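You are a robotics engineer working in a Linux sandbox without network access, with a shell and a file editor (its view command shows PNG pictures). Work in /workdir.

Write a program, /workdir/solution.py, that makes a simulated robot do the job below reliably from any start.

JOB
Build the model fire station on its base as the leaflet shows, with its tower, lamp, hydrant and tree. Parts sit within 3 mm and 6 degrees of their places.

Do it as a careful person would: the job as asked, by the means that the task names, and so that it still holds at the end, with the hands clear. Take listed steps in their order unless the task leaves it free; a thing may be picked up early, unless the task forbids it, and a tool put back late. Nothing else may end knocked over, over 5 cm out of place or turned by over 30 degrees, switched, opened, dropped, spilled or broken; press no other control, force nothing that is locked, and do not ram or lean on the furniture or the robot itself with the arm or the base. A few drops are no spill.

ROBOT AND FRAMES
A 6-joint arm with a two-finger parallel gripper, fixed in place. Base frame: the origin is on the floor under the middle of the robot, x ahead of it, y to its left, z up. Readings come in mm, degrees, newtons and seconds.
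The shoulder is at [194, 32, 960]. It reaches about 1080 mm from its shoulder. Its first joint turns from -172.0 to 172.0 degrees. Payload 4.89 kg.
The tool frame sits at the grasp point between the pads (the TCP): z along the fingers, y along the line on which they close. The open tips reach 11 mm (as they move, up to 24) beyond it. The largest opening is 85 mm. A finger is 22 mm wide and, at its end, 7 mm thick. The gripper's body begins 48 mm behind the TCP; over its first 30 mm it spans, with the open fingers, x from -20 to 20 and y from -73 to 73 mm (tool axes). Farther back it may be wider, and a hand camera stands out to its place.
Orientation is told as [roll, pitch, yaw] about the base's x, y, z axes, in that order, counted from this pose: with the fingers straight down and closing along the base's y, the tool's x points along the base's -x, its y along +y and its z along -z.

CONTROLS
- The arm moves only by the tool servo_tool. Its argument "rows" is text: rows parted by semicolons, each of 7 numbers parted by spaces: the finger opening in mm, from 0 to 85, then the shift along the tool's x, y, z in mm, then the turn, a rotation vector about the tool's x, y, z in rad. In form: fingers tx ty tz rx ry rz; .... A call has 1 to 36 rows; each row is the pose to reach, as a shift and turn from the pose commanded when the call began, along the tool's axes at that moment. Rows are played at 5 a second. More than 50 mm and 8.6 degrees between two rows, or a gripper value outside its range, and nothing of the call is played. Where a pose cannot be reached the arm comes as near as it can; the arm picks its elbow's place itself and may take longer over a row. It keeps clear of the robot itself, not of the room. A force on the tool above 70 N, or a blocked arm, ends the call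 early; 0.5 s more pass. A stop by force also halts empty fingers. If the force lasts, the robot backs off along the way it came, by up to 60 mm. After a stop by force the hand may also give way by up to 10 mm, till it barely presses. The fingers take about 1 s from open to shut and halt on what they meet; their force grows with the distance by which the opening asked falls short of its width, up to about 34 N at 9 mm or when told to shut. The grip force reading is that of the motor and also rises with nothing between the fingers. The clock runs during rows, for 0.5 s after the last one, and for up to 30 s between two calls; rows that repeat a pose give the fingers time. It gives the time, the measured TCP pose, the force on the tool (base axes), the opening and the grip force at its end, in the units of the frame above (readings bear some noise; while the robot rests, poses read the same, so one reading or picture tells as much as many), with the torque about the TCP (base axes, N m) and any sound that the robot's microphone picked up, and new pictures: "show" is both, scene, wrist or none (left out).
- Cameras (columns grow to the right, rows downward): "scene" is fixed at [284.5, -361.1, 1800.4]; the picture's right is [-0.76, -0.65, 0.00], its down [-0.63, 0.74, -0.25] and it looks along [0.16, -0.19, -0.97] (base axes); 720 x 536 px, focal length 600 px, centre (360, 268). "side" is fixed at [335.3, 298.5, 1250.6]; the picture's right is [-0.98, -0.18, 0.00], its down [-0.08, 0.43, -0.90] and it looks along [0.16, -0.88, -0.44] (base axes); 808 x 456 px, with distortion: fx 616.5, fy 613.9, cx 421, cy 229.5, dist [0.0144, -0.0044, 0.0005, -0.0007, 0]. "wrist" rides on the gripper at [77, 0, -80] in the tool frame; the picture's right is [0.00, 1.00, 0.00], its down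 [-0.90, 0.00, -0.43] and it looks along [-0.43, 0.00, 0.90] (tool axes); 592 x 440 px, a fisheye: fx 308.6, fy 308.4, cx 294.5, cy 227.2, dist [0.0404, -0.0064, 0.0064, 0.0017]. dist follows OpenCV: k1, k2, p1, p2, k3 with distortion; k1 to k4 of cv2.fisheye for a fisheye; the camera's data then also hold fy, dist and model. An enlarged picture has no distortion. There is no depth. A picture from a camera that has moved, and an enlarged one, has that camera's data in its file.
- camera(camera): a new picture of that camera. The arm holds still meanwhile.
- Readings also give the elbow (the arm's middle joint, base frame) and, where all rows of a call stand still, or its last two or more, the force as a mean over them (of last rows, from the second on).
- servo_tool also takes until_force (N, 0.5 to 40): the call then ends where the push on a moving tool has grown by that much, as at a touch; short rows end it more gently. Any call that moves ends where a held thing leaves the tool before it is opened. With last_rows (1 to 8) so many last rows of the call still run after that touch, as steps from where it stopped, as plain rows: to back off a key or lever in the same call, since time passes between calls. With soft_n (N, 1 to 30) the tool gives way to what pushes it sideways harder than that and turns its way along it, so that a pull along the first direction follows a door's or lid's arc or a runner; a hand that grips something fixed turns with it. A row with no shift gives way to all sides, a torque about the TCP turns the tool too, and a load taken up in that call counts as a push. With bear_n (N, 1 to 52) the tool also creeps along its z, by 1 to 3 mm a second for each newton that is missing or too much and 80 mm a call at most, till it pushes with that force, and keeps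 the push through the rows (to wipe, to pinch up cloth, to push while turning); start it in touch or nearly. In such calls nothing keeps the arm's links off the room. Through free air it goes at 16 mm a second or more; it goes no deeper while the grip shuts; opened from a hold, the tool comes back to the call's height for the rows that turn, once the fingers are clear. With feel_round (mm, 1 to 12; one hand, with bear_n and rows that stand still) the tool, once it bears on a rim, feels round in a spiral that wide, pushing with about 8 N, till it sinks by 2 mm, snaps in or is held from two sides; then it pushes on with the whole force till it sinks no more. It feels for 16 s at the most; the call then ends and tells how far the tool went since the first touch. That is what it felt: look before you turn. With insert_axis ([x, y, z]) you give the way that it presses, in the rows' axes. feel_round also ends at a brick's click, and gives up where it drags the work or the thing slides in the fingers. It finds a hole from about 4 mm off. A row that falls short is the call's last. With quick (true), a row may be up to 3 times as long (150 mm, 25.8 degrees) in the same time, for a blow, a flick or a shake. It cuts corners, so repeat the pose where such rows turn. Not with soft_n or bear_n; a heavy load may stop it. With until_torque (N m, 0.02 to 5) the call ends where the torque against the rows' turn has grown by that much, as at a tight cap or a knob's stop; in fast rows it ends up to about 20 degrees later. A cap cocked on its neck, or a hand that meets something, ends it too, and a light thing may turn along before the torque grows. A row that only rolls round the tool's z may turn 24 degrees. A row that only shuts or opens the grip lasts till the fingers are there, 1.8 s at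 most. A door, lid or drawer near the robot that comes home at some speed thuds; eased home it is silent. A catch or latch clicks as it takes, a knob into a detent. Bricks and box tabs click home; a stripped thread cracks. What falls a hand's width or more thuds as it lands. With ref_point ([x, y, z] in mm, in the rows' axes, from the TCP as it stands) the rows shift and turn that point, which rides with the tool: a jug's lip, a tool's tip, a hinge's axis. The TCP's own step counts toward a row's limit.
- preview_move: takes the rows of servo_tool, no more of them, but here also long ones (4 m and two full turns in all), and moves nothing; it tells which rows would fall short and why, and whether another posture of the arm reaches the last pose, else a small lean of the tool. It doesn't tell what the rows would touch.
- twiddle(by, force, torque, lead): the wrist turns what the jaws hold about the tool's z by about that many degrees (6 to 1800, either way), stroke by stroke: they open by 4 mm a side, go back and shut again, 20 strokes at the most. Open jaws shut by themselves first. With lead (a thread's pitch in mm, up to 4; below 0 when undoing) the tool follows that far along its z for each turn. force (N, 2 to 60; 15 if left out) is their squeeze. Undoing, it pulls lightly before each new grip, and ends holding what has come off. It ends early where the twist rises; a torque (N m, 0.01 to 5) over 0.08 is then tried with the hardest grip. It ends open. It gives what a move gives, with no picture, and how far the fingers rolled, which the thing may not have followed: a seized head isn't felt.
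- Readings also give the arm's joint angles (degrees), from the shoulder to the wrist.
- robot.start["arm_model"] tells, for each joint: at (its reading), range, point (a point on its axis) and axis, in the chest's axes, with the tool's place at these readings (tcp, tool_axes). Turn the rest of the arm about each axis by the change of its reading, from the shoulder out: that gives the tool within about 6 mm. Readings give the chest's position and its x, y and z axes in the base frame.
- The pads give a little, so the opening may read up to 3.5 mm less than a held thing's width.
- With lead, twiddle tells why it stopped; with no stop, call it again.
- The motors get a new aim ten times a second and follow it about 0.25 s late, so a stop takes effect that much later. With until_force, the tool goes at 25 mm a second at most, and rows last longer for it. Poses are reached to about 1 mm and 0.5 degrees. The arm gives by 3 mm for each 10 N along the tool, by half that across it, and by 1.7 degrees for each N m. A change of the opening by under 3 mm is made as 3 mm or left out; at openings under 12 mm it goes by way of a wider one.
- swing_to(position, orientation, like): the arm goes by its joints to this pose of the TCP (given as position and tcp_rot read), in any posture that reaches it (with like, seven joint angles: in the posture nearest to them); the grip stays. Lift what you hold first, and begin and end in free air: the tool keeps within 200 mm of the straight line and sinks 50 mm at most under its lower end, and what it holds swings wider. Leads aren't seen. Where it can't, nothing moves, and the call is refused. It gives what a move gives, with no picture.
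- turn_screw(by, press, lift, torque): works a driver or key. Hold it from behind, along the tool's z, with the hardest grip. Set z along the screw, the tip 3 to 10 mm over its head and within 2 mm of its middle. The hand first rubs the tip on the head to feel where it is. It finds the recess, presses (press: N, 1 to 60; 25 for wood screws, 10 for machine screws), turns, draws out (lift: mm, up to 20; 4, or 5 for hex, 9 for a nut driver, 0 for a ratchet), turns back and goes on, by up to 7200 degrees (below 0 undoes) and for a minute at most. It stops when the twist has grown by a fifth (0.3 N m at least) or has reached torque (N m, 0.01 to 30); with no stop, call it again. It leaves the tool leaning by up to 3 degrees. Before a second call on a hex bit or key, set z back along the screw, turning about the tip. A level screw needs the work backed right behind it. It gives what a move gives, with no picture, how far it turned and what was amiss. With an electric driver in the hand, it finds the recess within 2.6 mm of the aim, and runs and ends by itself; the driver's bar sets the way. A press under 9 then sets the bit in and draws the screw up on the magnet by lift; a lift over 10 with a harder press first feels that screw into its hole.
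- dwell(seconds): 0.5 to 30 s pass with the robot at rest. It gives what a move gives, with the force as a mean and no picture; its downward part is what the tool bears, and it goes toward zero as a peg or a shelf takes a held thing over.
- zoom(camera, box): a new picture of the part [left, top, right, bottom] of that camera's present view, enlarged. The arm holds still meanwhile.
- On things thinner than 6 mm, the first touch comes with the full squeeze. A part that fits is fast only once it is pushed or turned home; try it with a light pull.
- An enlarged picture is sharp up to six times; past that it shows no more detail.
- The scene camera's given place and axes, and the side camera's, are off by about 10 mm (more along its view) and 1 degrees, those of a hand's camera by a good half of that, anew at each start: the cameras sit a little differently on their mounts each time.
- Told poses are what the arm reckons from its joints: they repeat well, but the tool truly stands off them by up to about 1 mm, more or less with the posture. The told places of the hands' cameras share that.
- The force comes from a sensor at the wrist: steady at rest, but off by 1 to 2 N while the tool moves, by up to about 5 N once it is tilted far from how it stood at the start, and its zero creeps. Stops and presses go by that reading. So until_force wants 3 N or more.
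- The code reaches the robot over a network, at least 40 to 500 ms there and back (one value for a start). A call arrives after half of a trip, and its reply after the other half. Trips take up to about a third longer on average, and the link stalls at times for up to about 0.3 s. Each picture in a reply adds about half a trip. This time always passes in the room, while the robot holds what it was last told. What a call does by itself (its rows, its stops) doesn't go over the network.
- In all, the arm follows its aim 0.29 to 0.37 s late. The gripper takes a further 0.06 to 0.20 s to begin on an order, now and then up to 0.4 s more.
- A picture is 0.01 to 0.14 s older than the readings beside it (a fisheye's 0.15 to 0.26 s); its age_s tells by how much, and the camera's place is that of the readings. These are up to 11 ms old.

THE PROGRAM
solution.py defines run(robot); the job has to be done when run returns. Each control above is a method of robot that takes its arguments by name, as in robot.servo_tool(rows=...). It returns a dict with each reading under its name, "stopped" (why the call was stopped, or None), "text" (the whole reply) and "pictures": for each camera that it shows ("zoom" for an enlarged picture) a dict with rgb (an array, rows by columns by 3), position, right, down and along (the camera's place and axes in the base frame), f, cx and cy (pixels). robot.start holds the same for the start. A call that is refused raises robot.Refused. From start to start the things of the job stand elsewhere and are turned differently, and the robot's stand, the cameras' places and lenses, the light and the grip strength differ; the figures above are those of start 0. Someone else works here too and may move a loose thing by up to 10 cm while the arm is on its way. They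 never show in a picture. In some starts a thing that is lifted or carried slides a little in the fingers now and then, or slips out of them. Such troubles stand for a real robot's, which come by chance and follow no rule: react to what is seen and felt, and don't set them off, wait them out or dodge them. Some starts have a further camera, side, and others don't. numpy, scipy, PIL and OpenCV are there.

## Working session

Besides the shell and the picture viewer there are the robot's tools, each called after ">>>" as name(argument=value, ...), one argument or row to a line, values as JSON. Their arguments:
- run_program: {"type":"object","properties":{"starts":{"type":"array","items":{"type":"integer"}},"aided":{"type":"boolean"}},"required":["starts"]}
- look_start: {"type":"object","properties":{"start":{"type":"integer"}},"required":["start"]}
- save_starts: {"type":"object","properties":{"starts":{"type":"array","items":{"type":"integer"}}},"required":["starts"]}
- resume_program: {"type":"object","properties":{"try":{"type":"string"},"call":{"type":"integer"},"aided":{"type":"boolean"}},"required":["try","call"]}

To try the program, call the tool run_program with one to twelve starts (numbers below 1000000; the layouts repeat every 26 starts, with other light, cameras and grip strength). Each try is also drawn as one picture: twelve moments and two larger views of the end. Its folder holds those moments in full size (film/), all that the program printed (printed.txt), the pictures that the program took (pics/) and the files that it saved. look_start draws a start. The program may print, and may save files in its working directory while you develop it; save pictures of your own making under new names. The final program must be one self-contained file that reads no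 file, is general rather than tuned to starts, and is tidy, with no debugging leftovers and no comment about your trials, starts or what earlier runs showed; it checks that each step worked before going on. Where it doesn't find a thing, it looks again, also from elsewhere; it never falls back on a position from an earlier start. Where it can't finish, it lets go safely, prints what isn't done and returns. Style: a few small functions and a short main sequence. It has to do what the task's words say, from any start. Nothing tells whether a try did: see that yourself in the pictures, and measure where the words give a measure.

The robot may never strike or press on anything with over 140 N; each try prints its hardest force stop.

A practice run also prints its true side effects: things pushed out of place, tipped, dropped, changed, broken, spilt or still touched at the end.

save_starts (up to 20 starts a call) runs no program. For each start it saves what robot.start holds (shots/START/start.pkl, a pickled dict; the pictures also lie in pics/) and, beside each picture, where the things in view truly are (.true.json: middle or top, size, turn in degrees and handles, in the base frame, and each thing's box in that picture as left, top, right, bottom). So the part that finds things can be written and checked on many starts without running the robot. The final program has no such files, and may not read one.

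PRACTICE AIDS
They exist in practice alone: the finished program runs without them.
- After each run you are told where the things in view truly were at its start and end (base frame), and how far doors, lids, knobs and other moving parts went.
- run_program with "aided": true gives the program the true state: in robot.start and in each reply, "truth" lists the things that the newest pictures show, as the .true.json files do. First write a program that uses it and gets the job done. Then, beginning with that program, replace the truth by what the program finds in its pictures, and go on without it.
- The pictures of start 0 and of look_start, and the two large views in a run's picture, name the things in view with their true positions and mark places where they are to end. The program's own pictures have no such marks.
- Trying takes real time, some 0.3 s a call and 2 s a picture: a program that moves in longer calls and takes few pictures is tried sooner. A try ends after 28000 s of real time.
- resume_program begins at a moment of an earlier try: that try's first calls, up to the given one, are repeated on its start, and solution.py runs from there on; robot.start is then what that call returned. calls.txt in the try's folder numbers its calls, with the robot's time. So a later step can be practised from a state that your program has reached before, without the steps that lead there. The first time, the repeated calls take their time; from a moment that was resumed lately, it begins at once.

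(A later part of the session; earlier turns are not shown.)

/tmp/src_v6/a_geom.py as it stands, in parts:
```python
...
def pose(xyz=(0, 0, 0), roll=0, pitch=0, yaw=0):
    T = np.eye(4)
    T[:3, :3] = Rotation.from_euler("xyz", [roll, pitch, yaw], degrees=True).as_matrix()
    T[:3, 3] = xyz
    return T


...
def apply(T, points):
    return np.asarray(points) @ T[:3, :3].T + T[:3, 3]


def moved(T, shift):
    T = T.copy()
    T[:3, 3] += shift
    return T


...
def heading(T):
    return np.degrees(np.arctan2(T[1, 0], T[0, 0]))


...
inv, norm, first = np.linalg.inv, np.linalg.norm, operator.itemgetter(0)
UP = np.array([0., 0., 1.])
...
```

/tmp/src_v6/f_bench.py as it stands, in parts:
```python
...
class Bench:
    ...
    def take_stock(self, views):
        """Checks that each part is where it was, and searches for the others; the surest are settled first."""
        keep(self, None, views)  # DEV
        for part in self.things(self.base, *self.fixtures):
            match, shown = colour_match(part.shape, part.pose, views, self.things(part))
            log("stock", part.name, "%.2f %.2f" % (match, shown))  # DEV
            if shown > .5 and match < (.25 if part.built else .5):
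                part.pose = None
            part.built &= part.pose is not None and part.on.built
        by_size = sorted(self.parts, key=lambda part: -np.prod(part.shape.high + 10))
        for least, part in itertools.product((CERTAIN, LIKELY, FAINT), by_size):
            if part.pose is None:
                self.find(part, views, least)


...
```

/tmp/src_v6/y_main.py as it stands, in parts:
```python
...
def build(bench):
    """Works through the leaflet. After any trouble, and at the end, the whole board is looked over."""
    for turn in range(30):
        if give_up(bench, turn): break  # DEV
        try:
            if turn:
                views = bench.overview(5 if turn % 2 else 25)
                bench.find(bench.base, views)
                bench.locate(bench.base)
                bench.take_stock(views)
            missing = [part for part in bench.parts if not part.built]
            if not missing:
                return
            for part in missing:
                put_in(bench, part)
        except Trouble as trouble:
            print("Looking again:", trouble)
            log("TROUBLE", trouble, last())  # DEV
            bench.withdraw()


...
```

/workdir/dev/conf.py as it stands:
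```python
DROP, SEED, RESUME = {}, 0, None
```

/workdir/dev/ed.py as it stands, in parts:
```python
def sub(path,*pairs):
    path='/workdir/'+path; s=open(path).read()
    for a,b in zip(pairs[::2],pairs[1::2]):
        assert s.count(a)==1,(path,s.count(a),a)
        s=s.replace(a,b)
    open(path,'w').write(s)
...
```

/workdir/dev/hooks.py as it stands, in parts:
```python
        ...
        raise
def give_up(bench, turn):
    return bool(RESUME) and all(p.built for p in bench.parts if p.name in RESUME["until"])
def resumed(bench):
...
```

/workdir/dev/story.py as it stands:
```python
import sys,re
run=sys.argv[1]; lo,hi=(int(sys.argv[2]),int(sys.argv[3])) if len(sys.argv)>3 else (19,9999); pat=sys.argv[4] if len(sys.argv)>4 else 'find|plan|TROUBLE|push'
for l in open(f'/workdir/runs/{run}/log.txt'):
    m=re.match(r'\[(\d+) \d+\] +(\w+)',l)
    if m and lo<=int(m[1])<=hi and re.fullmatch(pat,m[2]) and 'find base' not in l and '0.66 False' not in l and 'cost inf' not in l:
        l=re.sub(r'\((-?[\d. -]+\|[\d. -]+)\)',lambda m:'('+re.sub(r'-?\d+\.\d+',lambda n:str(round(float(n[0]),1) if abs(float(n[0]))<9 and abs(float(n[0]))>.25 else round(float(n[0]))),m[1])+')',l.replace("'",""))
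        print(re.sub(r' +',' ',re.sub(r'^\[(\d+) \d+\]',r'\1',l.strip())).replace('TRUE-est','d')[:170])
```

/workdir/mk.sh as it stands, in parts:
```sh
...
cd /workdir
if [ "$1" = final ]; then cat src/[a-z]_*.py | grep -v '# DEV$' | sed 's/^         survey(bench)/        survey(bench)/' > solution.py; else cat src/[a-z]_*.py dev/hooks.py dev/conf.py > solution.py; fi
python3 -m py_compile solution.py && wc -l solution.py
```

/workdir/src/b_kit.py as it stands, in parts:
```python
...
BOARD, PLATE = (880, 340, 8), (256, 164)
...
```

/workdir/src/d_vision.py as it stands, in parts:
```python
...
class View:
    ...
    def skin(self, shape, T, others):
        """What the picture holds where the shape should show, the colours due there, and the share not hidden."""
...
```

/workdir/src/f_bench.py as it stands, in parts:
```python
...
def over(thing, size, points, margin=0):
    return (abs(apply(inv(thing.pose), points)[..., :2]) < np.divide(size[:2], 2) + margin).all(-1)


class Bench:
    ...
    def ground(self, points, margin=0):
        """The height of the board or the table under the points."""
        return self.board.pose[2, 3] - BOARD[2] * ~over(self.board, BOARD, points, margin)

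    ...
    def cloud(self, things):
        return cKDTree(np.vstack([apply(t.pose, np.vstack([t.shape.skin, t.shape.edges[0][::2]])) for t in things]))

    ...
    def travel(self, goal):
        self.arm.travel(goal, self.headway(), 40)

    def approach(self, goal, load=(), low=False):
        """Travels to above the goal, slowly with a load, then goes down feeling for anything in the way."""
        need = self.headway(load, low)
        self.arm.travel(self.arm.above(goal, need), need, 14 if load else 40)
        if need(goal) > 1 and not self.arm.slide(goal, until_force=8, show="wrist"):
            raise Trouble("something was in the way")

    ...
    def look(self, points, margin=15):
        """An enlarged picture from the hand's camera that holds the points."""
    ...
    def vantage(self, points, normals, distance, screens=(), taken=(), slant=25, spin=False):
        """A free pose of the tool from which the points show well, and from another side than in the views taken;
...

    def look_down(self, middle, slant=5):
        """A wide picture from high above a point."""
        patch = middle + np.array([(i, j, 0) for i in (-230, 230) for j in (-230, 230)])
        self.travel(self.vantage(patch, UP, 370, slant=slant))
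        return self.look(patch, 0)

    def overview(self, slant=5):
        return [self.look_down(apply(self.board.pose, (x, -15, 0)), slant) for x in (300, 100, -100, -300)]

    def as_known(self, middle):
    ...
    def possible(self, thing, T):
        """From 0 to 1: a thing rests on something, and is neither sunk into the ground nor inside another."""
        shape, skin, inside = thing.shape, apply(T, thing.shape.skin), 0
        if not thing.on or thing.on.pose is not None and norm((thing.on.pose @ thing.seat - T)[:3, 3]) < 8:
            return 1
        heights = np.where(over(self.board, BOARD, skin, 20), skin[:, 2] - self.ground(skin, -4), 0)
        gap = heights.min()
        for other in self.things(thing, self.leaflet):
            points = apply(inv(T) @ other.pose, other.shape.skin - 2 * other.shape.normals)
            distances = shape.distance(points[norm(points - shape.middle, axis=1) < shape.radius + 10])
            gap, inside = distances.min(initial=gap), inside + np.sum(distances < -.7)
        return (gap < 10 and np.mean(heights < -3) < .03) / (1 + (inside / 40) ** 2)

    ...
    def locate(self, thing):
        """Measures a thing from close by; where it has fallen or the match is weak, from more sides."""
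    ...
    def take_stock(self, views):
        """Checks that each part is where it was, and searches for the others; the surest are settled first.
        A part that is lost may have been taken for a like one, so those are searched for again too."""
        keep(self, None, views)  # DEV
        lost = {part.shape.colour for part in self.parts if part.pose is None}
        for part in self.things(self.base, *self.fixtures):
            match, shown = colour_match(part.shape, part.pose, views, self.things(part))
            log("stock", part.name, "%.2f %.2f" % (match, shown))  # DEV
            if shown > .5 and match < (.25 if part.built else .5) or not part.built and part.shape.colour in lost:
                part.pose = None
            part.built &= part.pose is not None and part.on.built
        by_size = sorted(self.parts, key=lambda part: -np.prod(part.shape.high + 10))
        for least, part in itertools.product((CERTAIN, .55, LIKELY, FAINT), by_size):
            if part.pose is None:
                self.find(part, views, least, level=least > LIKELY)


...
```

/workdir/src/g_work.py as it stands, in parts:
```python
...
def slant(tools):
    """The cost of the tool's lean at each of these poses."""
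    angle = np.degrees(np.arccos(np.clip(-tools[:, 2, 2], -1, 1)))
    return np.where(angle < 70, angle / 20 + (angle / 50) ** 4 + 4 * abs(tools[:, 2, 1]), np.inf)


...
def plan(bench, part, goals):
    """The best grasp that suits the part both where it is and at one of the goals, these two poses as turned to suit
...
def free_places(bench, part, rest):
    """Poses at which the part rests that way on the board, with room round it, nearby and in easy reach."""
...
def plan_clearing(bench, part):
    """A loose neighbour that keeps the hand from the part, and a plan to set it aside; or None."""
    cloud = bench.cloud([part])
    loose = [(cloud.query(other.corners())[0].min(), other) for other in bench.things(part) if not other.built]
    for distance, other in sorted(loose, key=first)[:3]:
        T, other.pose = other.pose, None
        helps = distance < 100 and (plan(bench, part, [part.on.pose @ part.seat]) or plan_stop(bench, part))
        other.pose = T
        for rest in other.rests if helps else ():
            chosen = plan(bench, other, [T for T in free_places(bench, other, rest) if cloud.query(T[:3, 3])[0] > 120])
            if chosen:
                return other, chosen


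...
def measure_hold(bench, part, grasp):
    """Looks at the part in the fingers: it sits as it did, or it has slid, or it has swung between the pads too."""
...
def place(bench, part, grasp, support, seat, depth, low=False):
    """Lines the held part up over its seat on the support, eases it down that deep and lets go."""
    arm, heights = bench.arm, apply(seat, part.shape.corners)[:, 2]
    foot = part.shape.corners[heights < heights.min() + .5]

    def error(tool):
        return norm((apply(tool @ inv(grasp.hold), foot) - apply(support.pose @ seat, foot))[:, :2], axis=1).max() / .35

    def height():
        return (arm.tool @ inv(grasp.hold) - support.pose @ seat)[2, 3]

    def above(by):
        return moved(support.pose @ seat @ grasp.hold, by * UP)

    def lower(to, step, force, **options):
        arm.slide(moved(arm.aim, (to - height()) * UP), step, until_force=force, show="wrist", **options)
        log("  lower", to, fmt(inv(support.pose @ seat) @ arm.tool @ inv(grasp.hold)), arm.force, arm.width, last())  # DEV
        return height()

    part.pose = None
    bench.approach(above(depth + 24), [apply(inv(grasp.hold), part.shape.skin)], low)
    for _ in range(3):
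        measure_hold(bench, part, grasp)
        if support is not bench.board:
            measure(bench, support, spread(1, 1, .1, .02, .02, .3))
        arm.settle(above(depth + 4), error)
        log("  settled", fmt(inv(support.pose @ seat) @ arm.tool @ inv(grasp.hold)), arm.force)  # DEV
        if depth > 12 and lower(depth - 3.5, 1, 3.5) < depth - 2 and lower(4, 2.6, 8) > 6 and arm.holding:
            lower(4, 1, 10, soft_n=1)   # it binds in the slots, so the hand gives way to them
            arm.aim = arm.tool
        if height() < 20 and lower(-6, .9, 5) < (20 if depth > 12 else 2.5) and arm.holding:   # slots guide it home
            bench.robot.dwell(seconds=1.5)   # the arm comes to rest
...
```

View /workdir/dev/v.png

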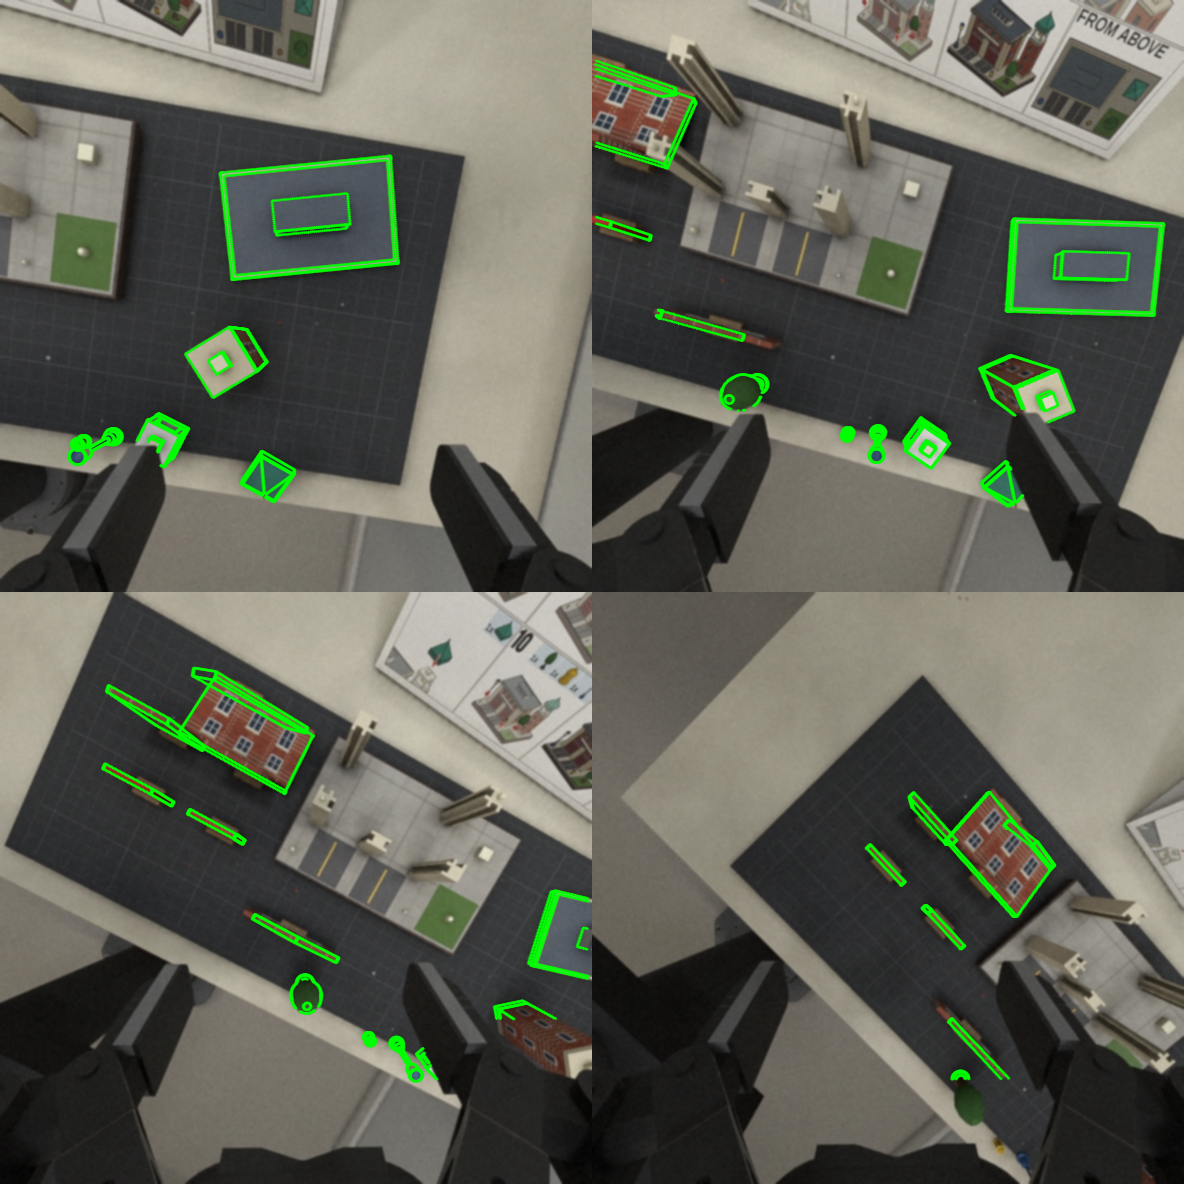

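```bash
cd /workdir/dev; python3 story.py 041_start303 480 535 '.*' | grep -v guess; ls ../runs/041_start303/s04[89]*.jpg ../runs/041_start303/s05[0-3]*.jpg; cat mont.py
```

```text
480 measure tree (0 0 0 | 0 0 0) 0.86 d [-0.6 -0.4 0.8] tilt 0
485 find hydrant 2 0.84 ((362 -497 740 | 1.8 -0.3 130), d [-0.5 -0.3 0.2] tilt 0)
485 plan hydrant cost 12.9 ((-6.7 0 31 | 180 38 180), 20, (535 -441 767 | 0 0 -30))
487 known
490 measure hydrant (-0.8 -0.3 0 | 0 0 0) 0.96 d [-0.5 -0.3 0.2] tilt 0
494 gripped 11.9 [ 0.6 -0.1 -1. ] 16.5
495 measure hydrant (-0.7 -0.5 -0.3 | 0 0 0) 0.92 d [ 0.3 -0. 0.3] tilt 0
499 hold 11.9 (0 0 0 | 0 0 0) 0.93 (0 0 0 | 0 0 0) 0.89 (0 0 0 | 0 -1.0 0) 0.86 (0 0 0.6 | 0 0 0) 0.80 (-1.0 0 2.3 | 0 -5.8 0) 0.65 d [ 0.7 -0.6 0.3] tilt 2
500 measure base (0.3 0.5 0 | 0 0 0) 0.82 d [-0.3 -0.6 1. ] tilt 0
503 settled (0 0 10 | 0 0 0) [ 0.5 0. -1.7]
504 lower -6 (-0.8 0 6.5 | 0 0 0) [ 0.6 -0.6 -1.4] 11.9 [stopped in row 9: the force on the tool ]
506 hold 11.9 (0 0 0 | 0 0 0) 0.93 (0 0 0 | 0 0 0) 0.88 (0 0 0 | 0 -0.8 0) 0.85 (-0.4 0 1.1 | 0 0 0) 0.74 (-0.5 0 2.2 | 0 -3.8 0) 0.63 d [ 0.5 -0.5 0. ] tilt 2
507 measure base (0 0 0 | 0 0 0) 0.83 d [-0.8 -0.3 1. ] tilt 0
510 settled (0 0 10 | 0 0 0) [ 0.7 -0.2 -2. ]
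511 lower -6 (-0.3 0 6.6 | 0 0 0) [ 0.8 0.2 -1. ] 11.9 [stopped in row 9: the force on the tool ]
513 hold 11.9 (0 0 0 | 0 0 0) 0.92 (0 0 0 | 0 0 0) 0.88 (0 0 0 | 0 -0.7 0) 0.85 (-0.4 0 1.4 | 0 0 0) 0.64 (-0.5 0 1.9 | 0 -5.1 0) 0.66 d [ 1.3 -0.7 1.2] tilt 2
514 measure base (0 0 0 | 0 0 0) 0.80 d [-0.8 -0.4 1. ] tilt 0
515 settled (0 0 10 | 0 0 0) [ 0.5 0.8 -1.2]
516 lower -6 (0 0 6.7 | 0 0 0) [ 0.6 0. -0.5] 11.9 [stopped in row 8: the force on the tool ]
520 hold 11.9 (0 0 0 | 0 0 0) 0.93 (0 0 0 | 0 0 0) 0.89 (0 0 0 | 0 -1.1 0) 0.86 (0.3 0 11 | 0 0 0) 0.43 (0 0 11 | 0 -1.8 0) 0.40 d [0.6 0.1 0.6] tilt 1
521 settled (-0.3 0 15 | 0 0.3 0) [ 0.4 0.2 -1.6]
522 lower -6 (0 0 8.0 | 0 0 0) [ 0.1 0.2 -0.8] 11.9 [stopped in row 13: the force on the tool]
524 hold 11.9 (0 0 0 | 0 0 0) 0.93 (0 0 0 | 0 0 0) 0.89 (0 0 0 | 0 -1.2 0) 0.86 (0 0 11 | 0 0 0) 0.43 (0 0 11 | 0 -1.7 0) 0.40 d [ 1.2 -0.5 0.8] tilt 1
526 settled (-0.7 0 15 | 0 0 0) [ 0. 0.4 -1.1]
527 lower -6 (-1.0 0 7.5 | 0 0 0) [ 0. -0.1 -1.3] 11.9 [stopped in row 13: the force on the tool]
529 hold 11.9 (0 0 0 | 0 0 0) 0.93 (0 0 0 | 0 0 0) 0.88 (0 0 0 | 0 -2.6 0) 0.85 (0 0 11 | 0 0 0) 0.42 (0 0 10 | 0 -3.3 0) 0.40 d [ 1.1 0.2 -0.1] tilt 2
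530 settled (-0.5 -0.5 15 | 0 0 0) [-0.4 0.8 -1.5]
531 lower -6 (-0.3 -0.7 7.6 | 0 0 -0.3) [ 0.8 -0.3 -0.8] 11.9 [stopped in row 12: the force on the tool]
532 TROUBLE the hydrant does not go down onto its place []
../runs/041_start303/s0480_tree.jpg
../runs/041_start303/s0490_hydrant.jpg
../runs/041_start303/s0495_hydrant.jpg
../runs/041_start303/s0499_hydrant.jpg
../runs/041_start303/s0500_base.jpg
../runs/041_start303/s0506_hydrant.jpg
../runs/041_start303/s0507_base.jpg
../runs/041_start303/s0513_hydrant.jpg
../runs/041_start303/s0514_base.jpg
../runs/041_start303/s0520_hydrant.jpg
../runs/041_start303/s0524_hydrant.jpg
../runs/041_start303/s0529_hydrant.jpg
import sys
from PIL import Image
def mont(files,out,cols=2,scale=1.0):
    ims=[Image.open(f).convert('RGB') if isinstance(f,str) else Image.fromarray(f) for f in files]
    if scale!=1: ims=[i.resize((int(i.width*scale),int(i.height*scale)),Image.LANCZOS) for i in ims]
    w=max(i.width for i in ims);h=max(i.height for i in ims)
    M=Image.new('RGB',(w*cols,h*((len(ims)+cols-1)//cols)))
    for k,i in enumerate(ims): M.paste(i,(k%cols*w,k//cols*h))
    M.save(out)
if __name__=='__main__':
    mont(sys.argv[4:],sys.argv[1],int(sys.argv[2]),float(sys.argv[3]))
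```

```bash
cd /workdir/dev; R=../runs/041_start303; python3 mont.py v.png 3 0.7 $R/s0490_hydrant.jpg $R/s0499_hydrant.jpg $R/s0500_base.jpg $R/s0507_base.jpg $R/s0520_hydrant.jpg $R/s0529_hydrant.jpg; python3 - <<'E'
import json
for l in open('/workdir/runs/041_start303/replies.txt'):
    r=json.loads(l)
    if r['n'] in (503,504,510,511,521,522,526,527,533,534):
        print(r['n'],r['position'],r['tcp_rot'],r['ft_force'],r['ft_torque'],r['stopped'],[ (t['name'],t['centre'],t['tilt']) for t in r.get('truth') or [] if t['name'] in('hydrant','diorama base','street lamp')])
E
```

```text
503 [530.4, -437.5, 808.7] [-0.8, -37.9, -29.4] [0.5, 0.0, -1.7] [-0.09, -0.02, -0.04] None [('diorama base', [597.0, -397.0, 803.0], 0), ('street lamp', [375.0, -531.0, 782.0], 0), ('hydrant', [536.0, -441.0, 786.0], 2)]
504 [530.2, -437.4, 805.2] [-0.7, -37.9, -29.5] [0.6, -0.6, -1.4] [-0.01, 0.03, 0.01] stopped in row 9: the force on the tool changed by as much as was asked; the commanded pose now lies on the row's line, as far along as the tool got [('diorama base', [597.0, -397.0, 803.0], 0), ('street lamp', [375.0, -531.0, 782.0], 0), ('hydrant', [536.0, -441.0, 783.0], 2)]
510 [530.7, -437.3, 809.1] [-0.9, -37.9, -29.4] [0.7, -0.2, -2.0] [-0.09, -0.03, -0.02] None [('diorama base', [597.0, -397.0, 803.0], 0), ('street lamp', [375.0, -531.0, 782.0], 0), ('hydrant', [537.0, -441.0, 787.0], 2)]
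511 [530.8, -437.2, 805.3] [-0.9, -37.9, -29.4] [0.8, 0.2, -1.0] [-0.14, 0.01, -0.04] stopped in row 9: the force on the tool changed by as much as was asked; the commanded pose now lies on the row's line, as far along as the tool got [('diorama base', [597.0, -397.0, 803.0], 0), ('street lamp', [375.0, -531.0, 782.0], 0), ('hydrant', [537.0, -441.0, 783.0], 2)]
521 [357.4, -495.6, 786.8] [-2.0, -36.0, -3.5] [0.4, 0.2, -1.6] [-0.04, -0.06, 0.0] None [('diorama base', [597.0, -397.0, 803.0], 0), ('street lamp', [375.0, -531.0, 782.0], 0), ('hydrant', [364.0, -497.0, 764.0], 1)]
522 [357.4, -495.7, 779.7] [-2.0, -36.1, -3.5] [0.1, 0.2, -0.8] [-0.04, -0.12, 0.0] stopped in row 13: the force on the tool changed by as much as was asked; the commanded pose now lies on the row's line, as far along as the tool got [('diorama base', [597.0, -397.0, 803.0], 0), ('street lamp', [375.0, -531.0, 782.0], 0), ('hydrant', [364.0, -497.0, 757.0], 1)]
526 [356.6, -495.6, 786.8] [-2.1, -36.3, -3.1] [0.0, 0.4, -1.1] [-0.05, -0.07, -0.03] None [('diorama base', [597.0, -397.0, 803.0], 0), ('street lamp', [375.0, -531.0, 782.0], 0), ('hydrant', [363.0, -496.0, 764.0], 1)]
527 [356.6, -495.3, 779.4] [-2.0, -36.3, -3.1] [0.0, -0.1, -1.3] [-0.02, -0.1, 0.02] stopped in row 13: the force on the tool changed by as much as was asked; the commanded pose now lies on the row's line, as far along as the tool got [('diorama base', [597.0, -397.0, 803.0], 0), ('street lamp', [375.0, -531.0, 782.0], 0), ('hydrant', [363.0, -496.0, 757.0], 2)]
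533 [357.4, -495.6, 779.3] [-2.1, -36.3, -3.6] [0.6, 0.0, -1.5] [-0.01, -0.04, 0.03] stopped in row 13: the force on the tool changed by as much as was asked; the commanded pose now lies on the row's line, as far along as the tool got [('diorama base', [597.0, -397.0, 803.0], 0), ('street lamp', [375.0, -531.0, 782.0], 0), ('hydrant', [364.0, -497.0, 757.0], 3)]
534 [357.6, -495.6, 779.4] [-2.1, -36.3, -3.6] [0.7, -0.4, -1.6] [0.03, -0.03, 0.05] None [('diorama base', [597.0, -397.0, 803.0], 0), ('street lamp', [375.0, -531.0, 782.0], 0), ('hydrant', [349.0, -506.0, 746.0], 89)]
```

View /workdir/dev/v.png

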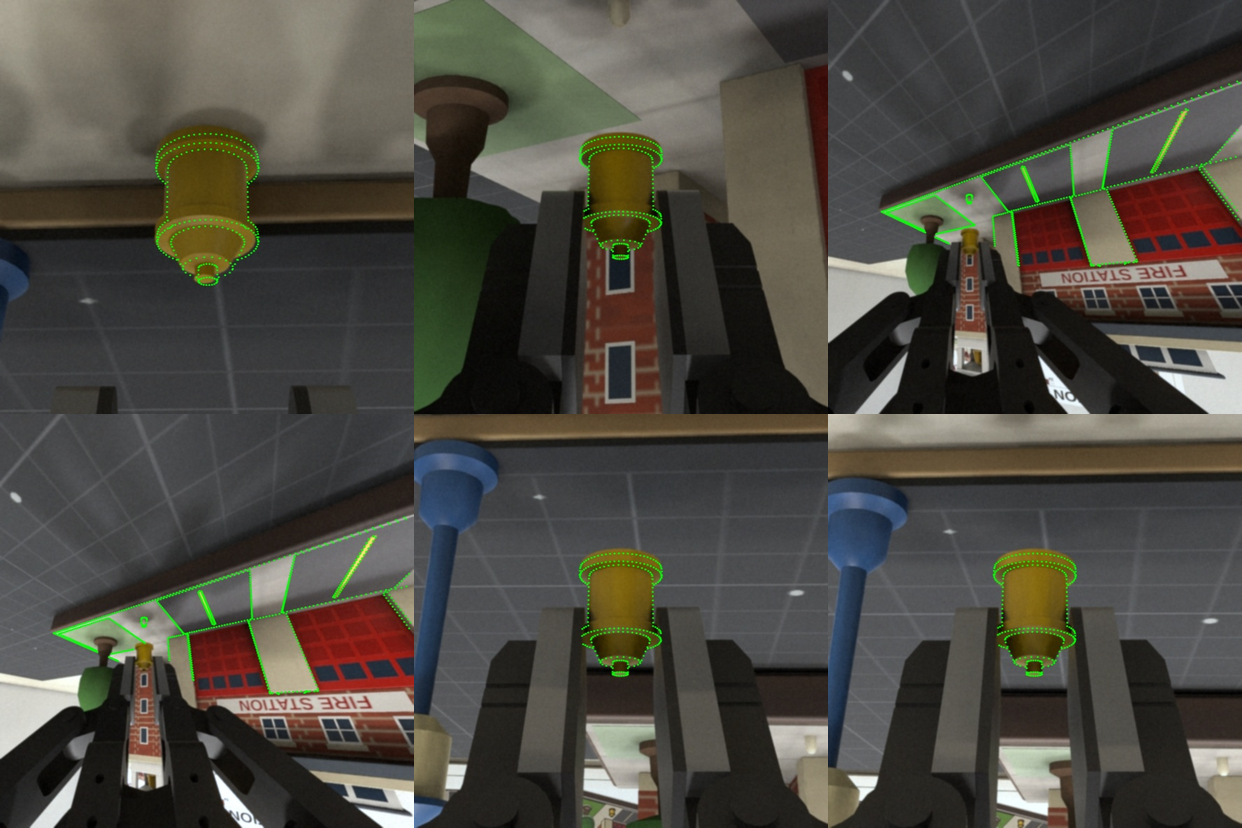

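```bash
cd /workdir/dev; rm -rf /tmp/src_v7; cp -r ../src /tmp/src_v7; python3 - <<'E'
from ed import *
sub('src/f_bench.py',
'''    def look_down(self, middle, slant=5):
        """A wide picture from high above a point."""
        patch = middle + np.array([(i, j, 0) for i in (-230, 230) for j in (-230, 230)])
        self.travel(self.vantage(patch, UP, 370, slant=slant))
        return self.look(patch, 0)

    def overview(self, slant=5):
        return [self.look_down(apply(self.board.pose, (x, -15, 0)), slant) for x in (300, 100, -100, -300)]
''','''    def look_down(self, middle, slant=0):
        """A wide picture from high above a point, looking across the board by that slant."""
        patch = middle + np.array([(i, j, 0) for i in (-230, 230) for j in (-230, 230)])
        facing = (self.board.pose @ pose(roll=slant))[:3, 2] * (5 if slant else 1)
        self.travel(self.vantage(patch, facing, 370, slant=abs(slant)))
        return self.look(patch, 0)

    def overview(self, slant=18):
        """Pictures of the whole board, from its two long sides in turn, so that no wall is only seen edge on."""
        return [self.look_down(apply(self.board.pose, (x, -15, 0)), slant * (-1) ** k)
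                for k, x in enumerate(np.linspace(325, -325, 6))]
''',
'''        heights = np.where(over(self.board, BOARD, skin, 20), skin[:, 2] - self.ground(skin, -4), 0)
        gap = heights.min()
''','''        heights = skin[:, 2] - self.ground(skin, -4)
        gap, sunk = heights.min(), np.mean((heights < -3) & over(self.board, BOARD, skin, 20))
''',
'(gap < 10 and np.mean(heights < -3) < .03)','(gap < 10 and sunk < .03)',
'''        """Checks that each part is where it was, and searches for the others; the surest are settled first.
        A part that is lost may have been taken for a like one, so those are searched for again too."""
''','''        """Checks that each part is where it was, and searches for the others; the surest are settled first."""
''',
'''        lost = {part.shape.colour for part in self.parts if part.pose is None}
''','',
' or not part.built and part.shape.colour in lost:',':')
sub('src/y_main.py','bench.overview(5 if turn % 2 else 25)','bench.overview((-25, 18, -18, 8)[turn % 4])')
sub('src/g_work.py',
'''        for rest in other.rests if helps else ():
            chosen = plan(bench, other, [T for T in free_places(bench, other, rest) if cloud.query(T[:3, 3])[0] > 120])
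            if chosen:
                return other, chosen
''','''        if helps:
            bench.locate(other)
            for rest in other.rests:
                goals = [T for T in free_places(bench, other, rest) if cloud.query(T[:3, 3])[0] > 120]
                if chosen := plan(bench, other, goals):
                    return other, chosen
''',
'''    """Lines the held part up over its seat on the support, eases it down that deep and lets go."""
''','''    """Lines the held part up over its seat on the support, eases it down that deep and lets go.
    Where it meets the peg's top or the slots' rims, it is lifted and tried again, then a little to each side."""
''',
'''        return norm((apply(tool @ inv(grasp.hold), foot) - apply(support.pose @ seat, foot))[:, :2], axis=1).max() / .35
''','''        misses = apply(tool @ inv(grasp.hold), foot) - apply(support.pose @ seat, foot) - aside
        return norm(misses[:, :2], axis=1).max() / .35
''',
'''        return moved(support.pose @ seat @ grasp.hold, by * UP)
''','''        return moved(support.pose @ seat @ grasp.hold, by * UP + aside)
''',
'''    part.pose = None
    bench.approach(above''','''    part.pose, aside = None, 0
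    bench.approach(above''',
'''    for _ in range(3):
        measure_hold(bench, part, grasp)
''','''    for x, y in (0, 0), (0, 0), (1.2, 0), (-1.2, 0), (0, 1), (0, -1):
        aside = apply(pose(yaw=heading(arm.aim)), (x, y, 0))
        measure_hold(bench, part, grasp)
''')
sub('dev/hooks.py','''def give_up(bench, turn):
    return bool(RESUME) and''','''def give_up(bench, turn):
    return ONLY_SURVEY or bool(RESUME) and''')
E
echo 'DROP, SEED, RESUME, ONLY_SURVEY = {}, 0, None, True' > conf.py; grep -n conf.py rs.py; cd ..; ./mk.sh
```

```text
1:# rs.py RUN k until... : writes conf.py for a resume at call k
9:open('/workdir/dev/conf.py','w').write(f'DROP, SEED = {{}}, 0\nRESUME = {R!r}\n'); os.system('/workdir/mk.sh')
1455 solution.py
```

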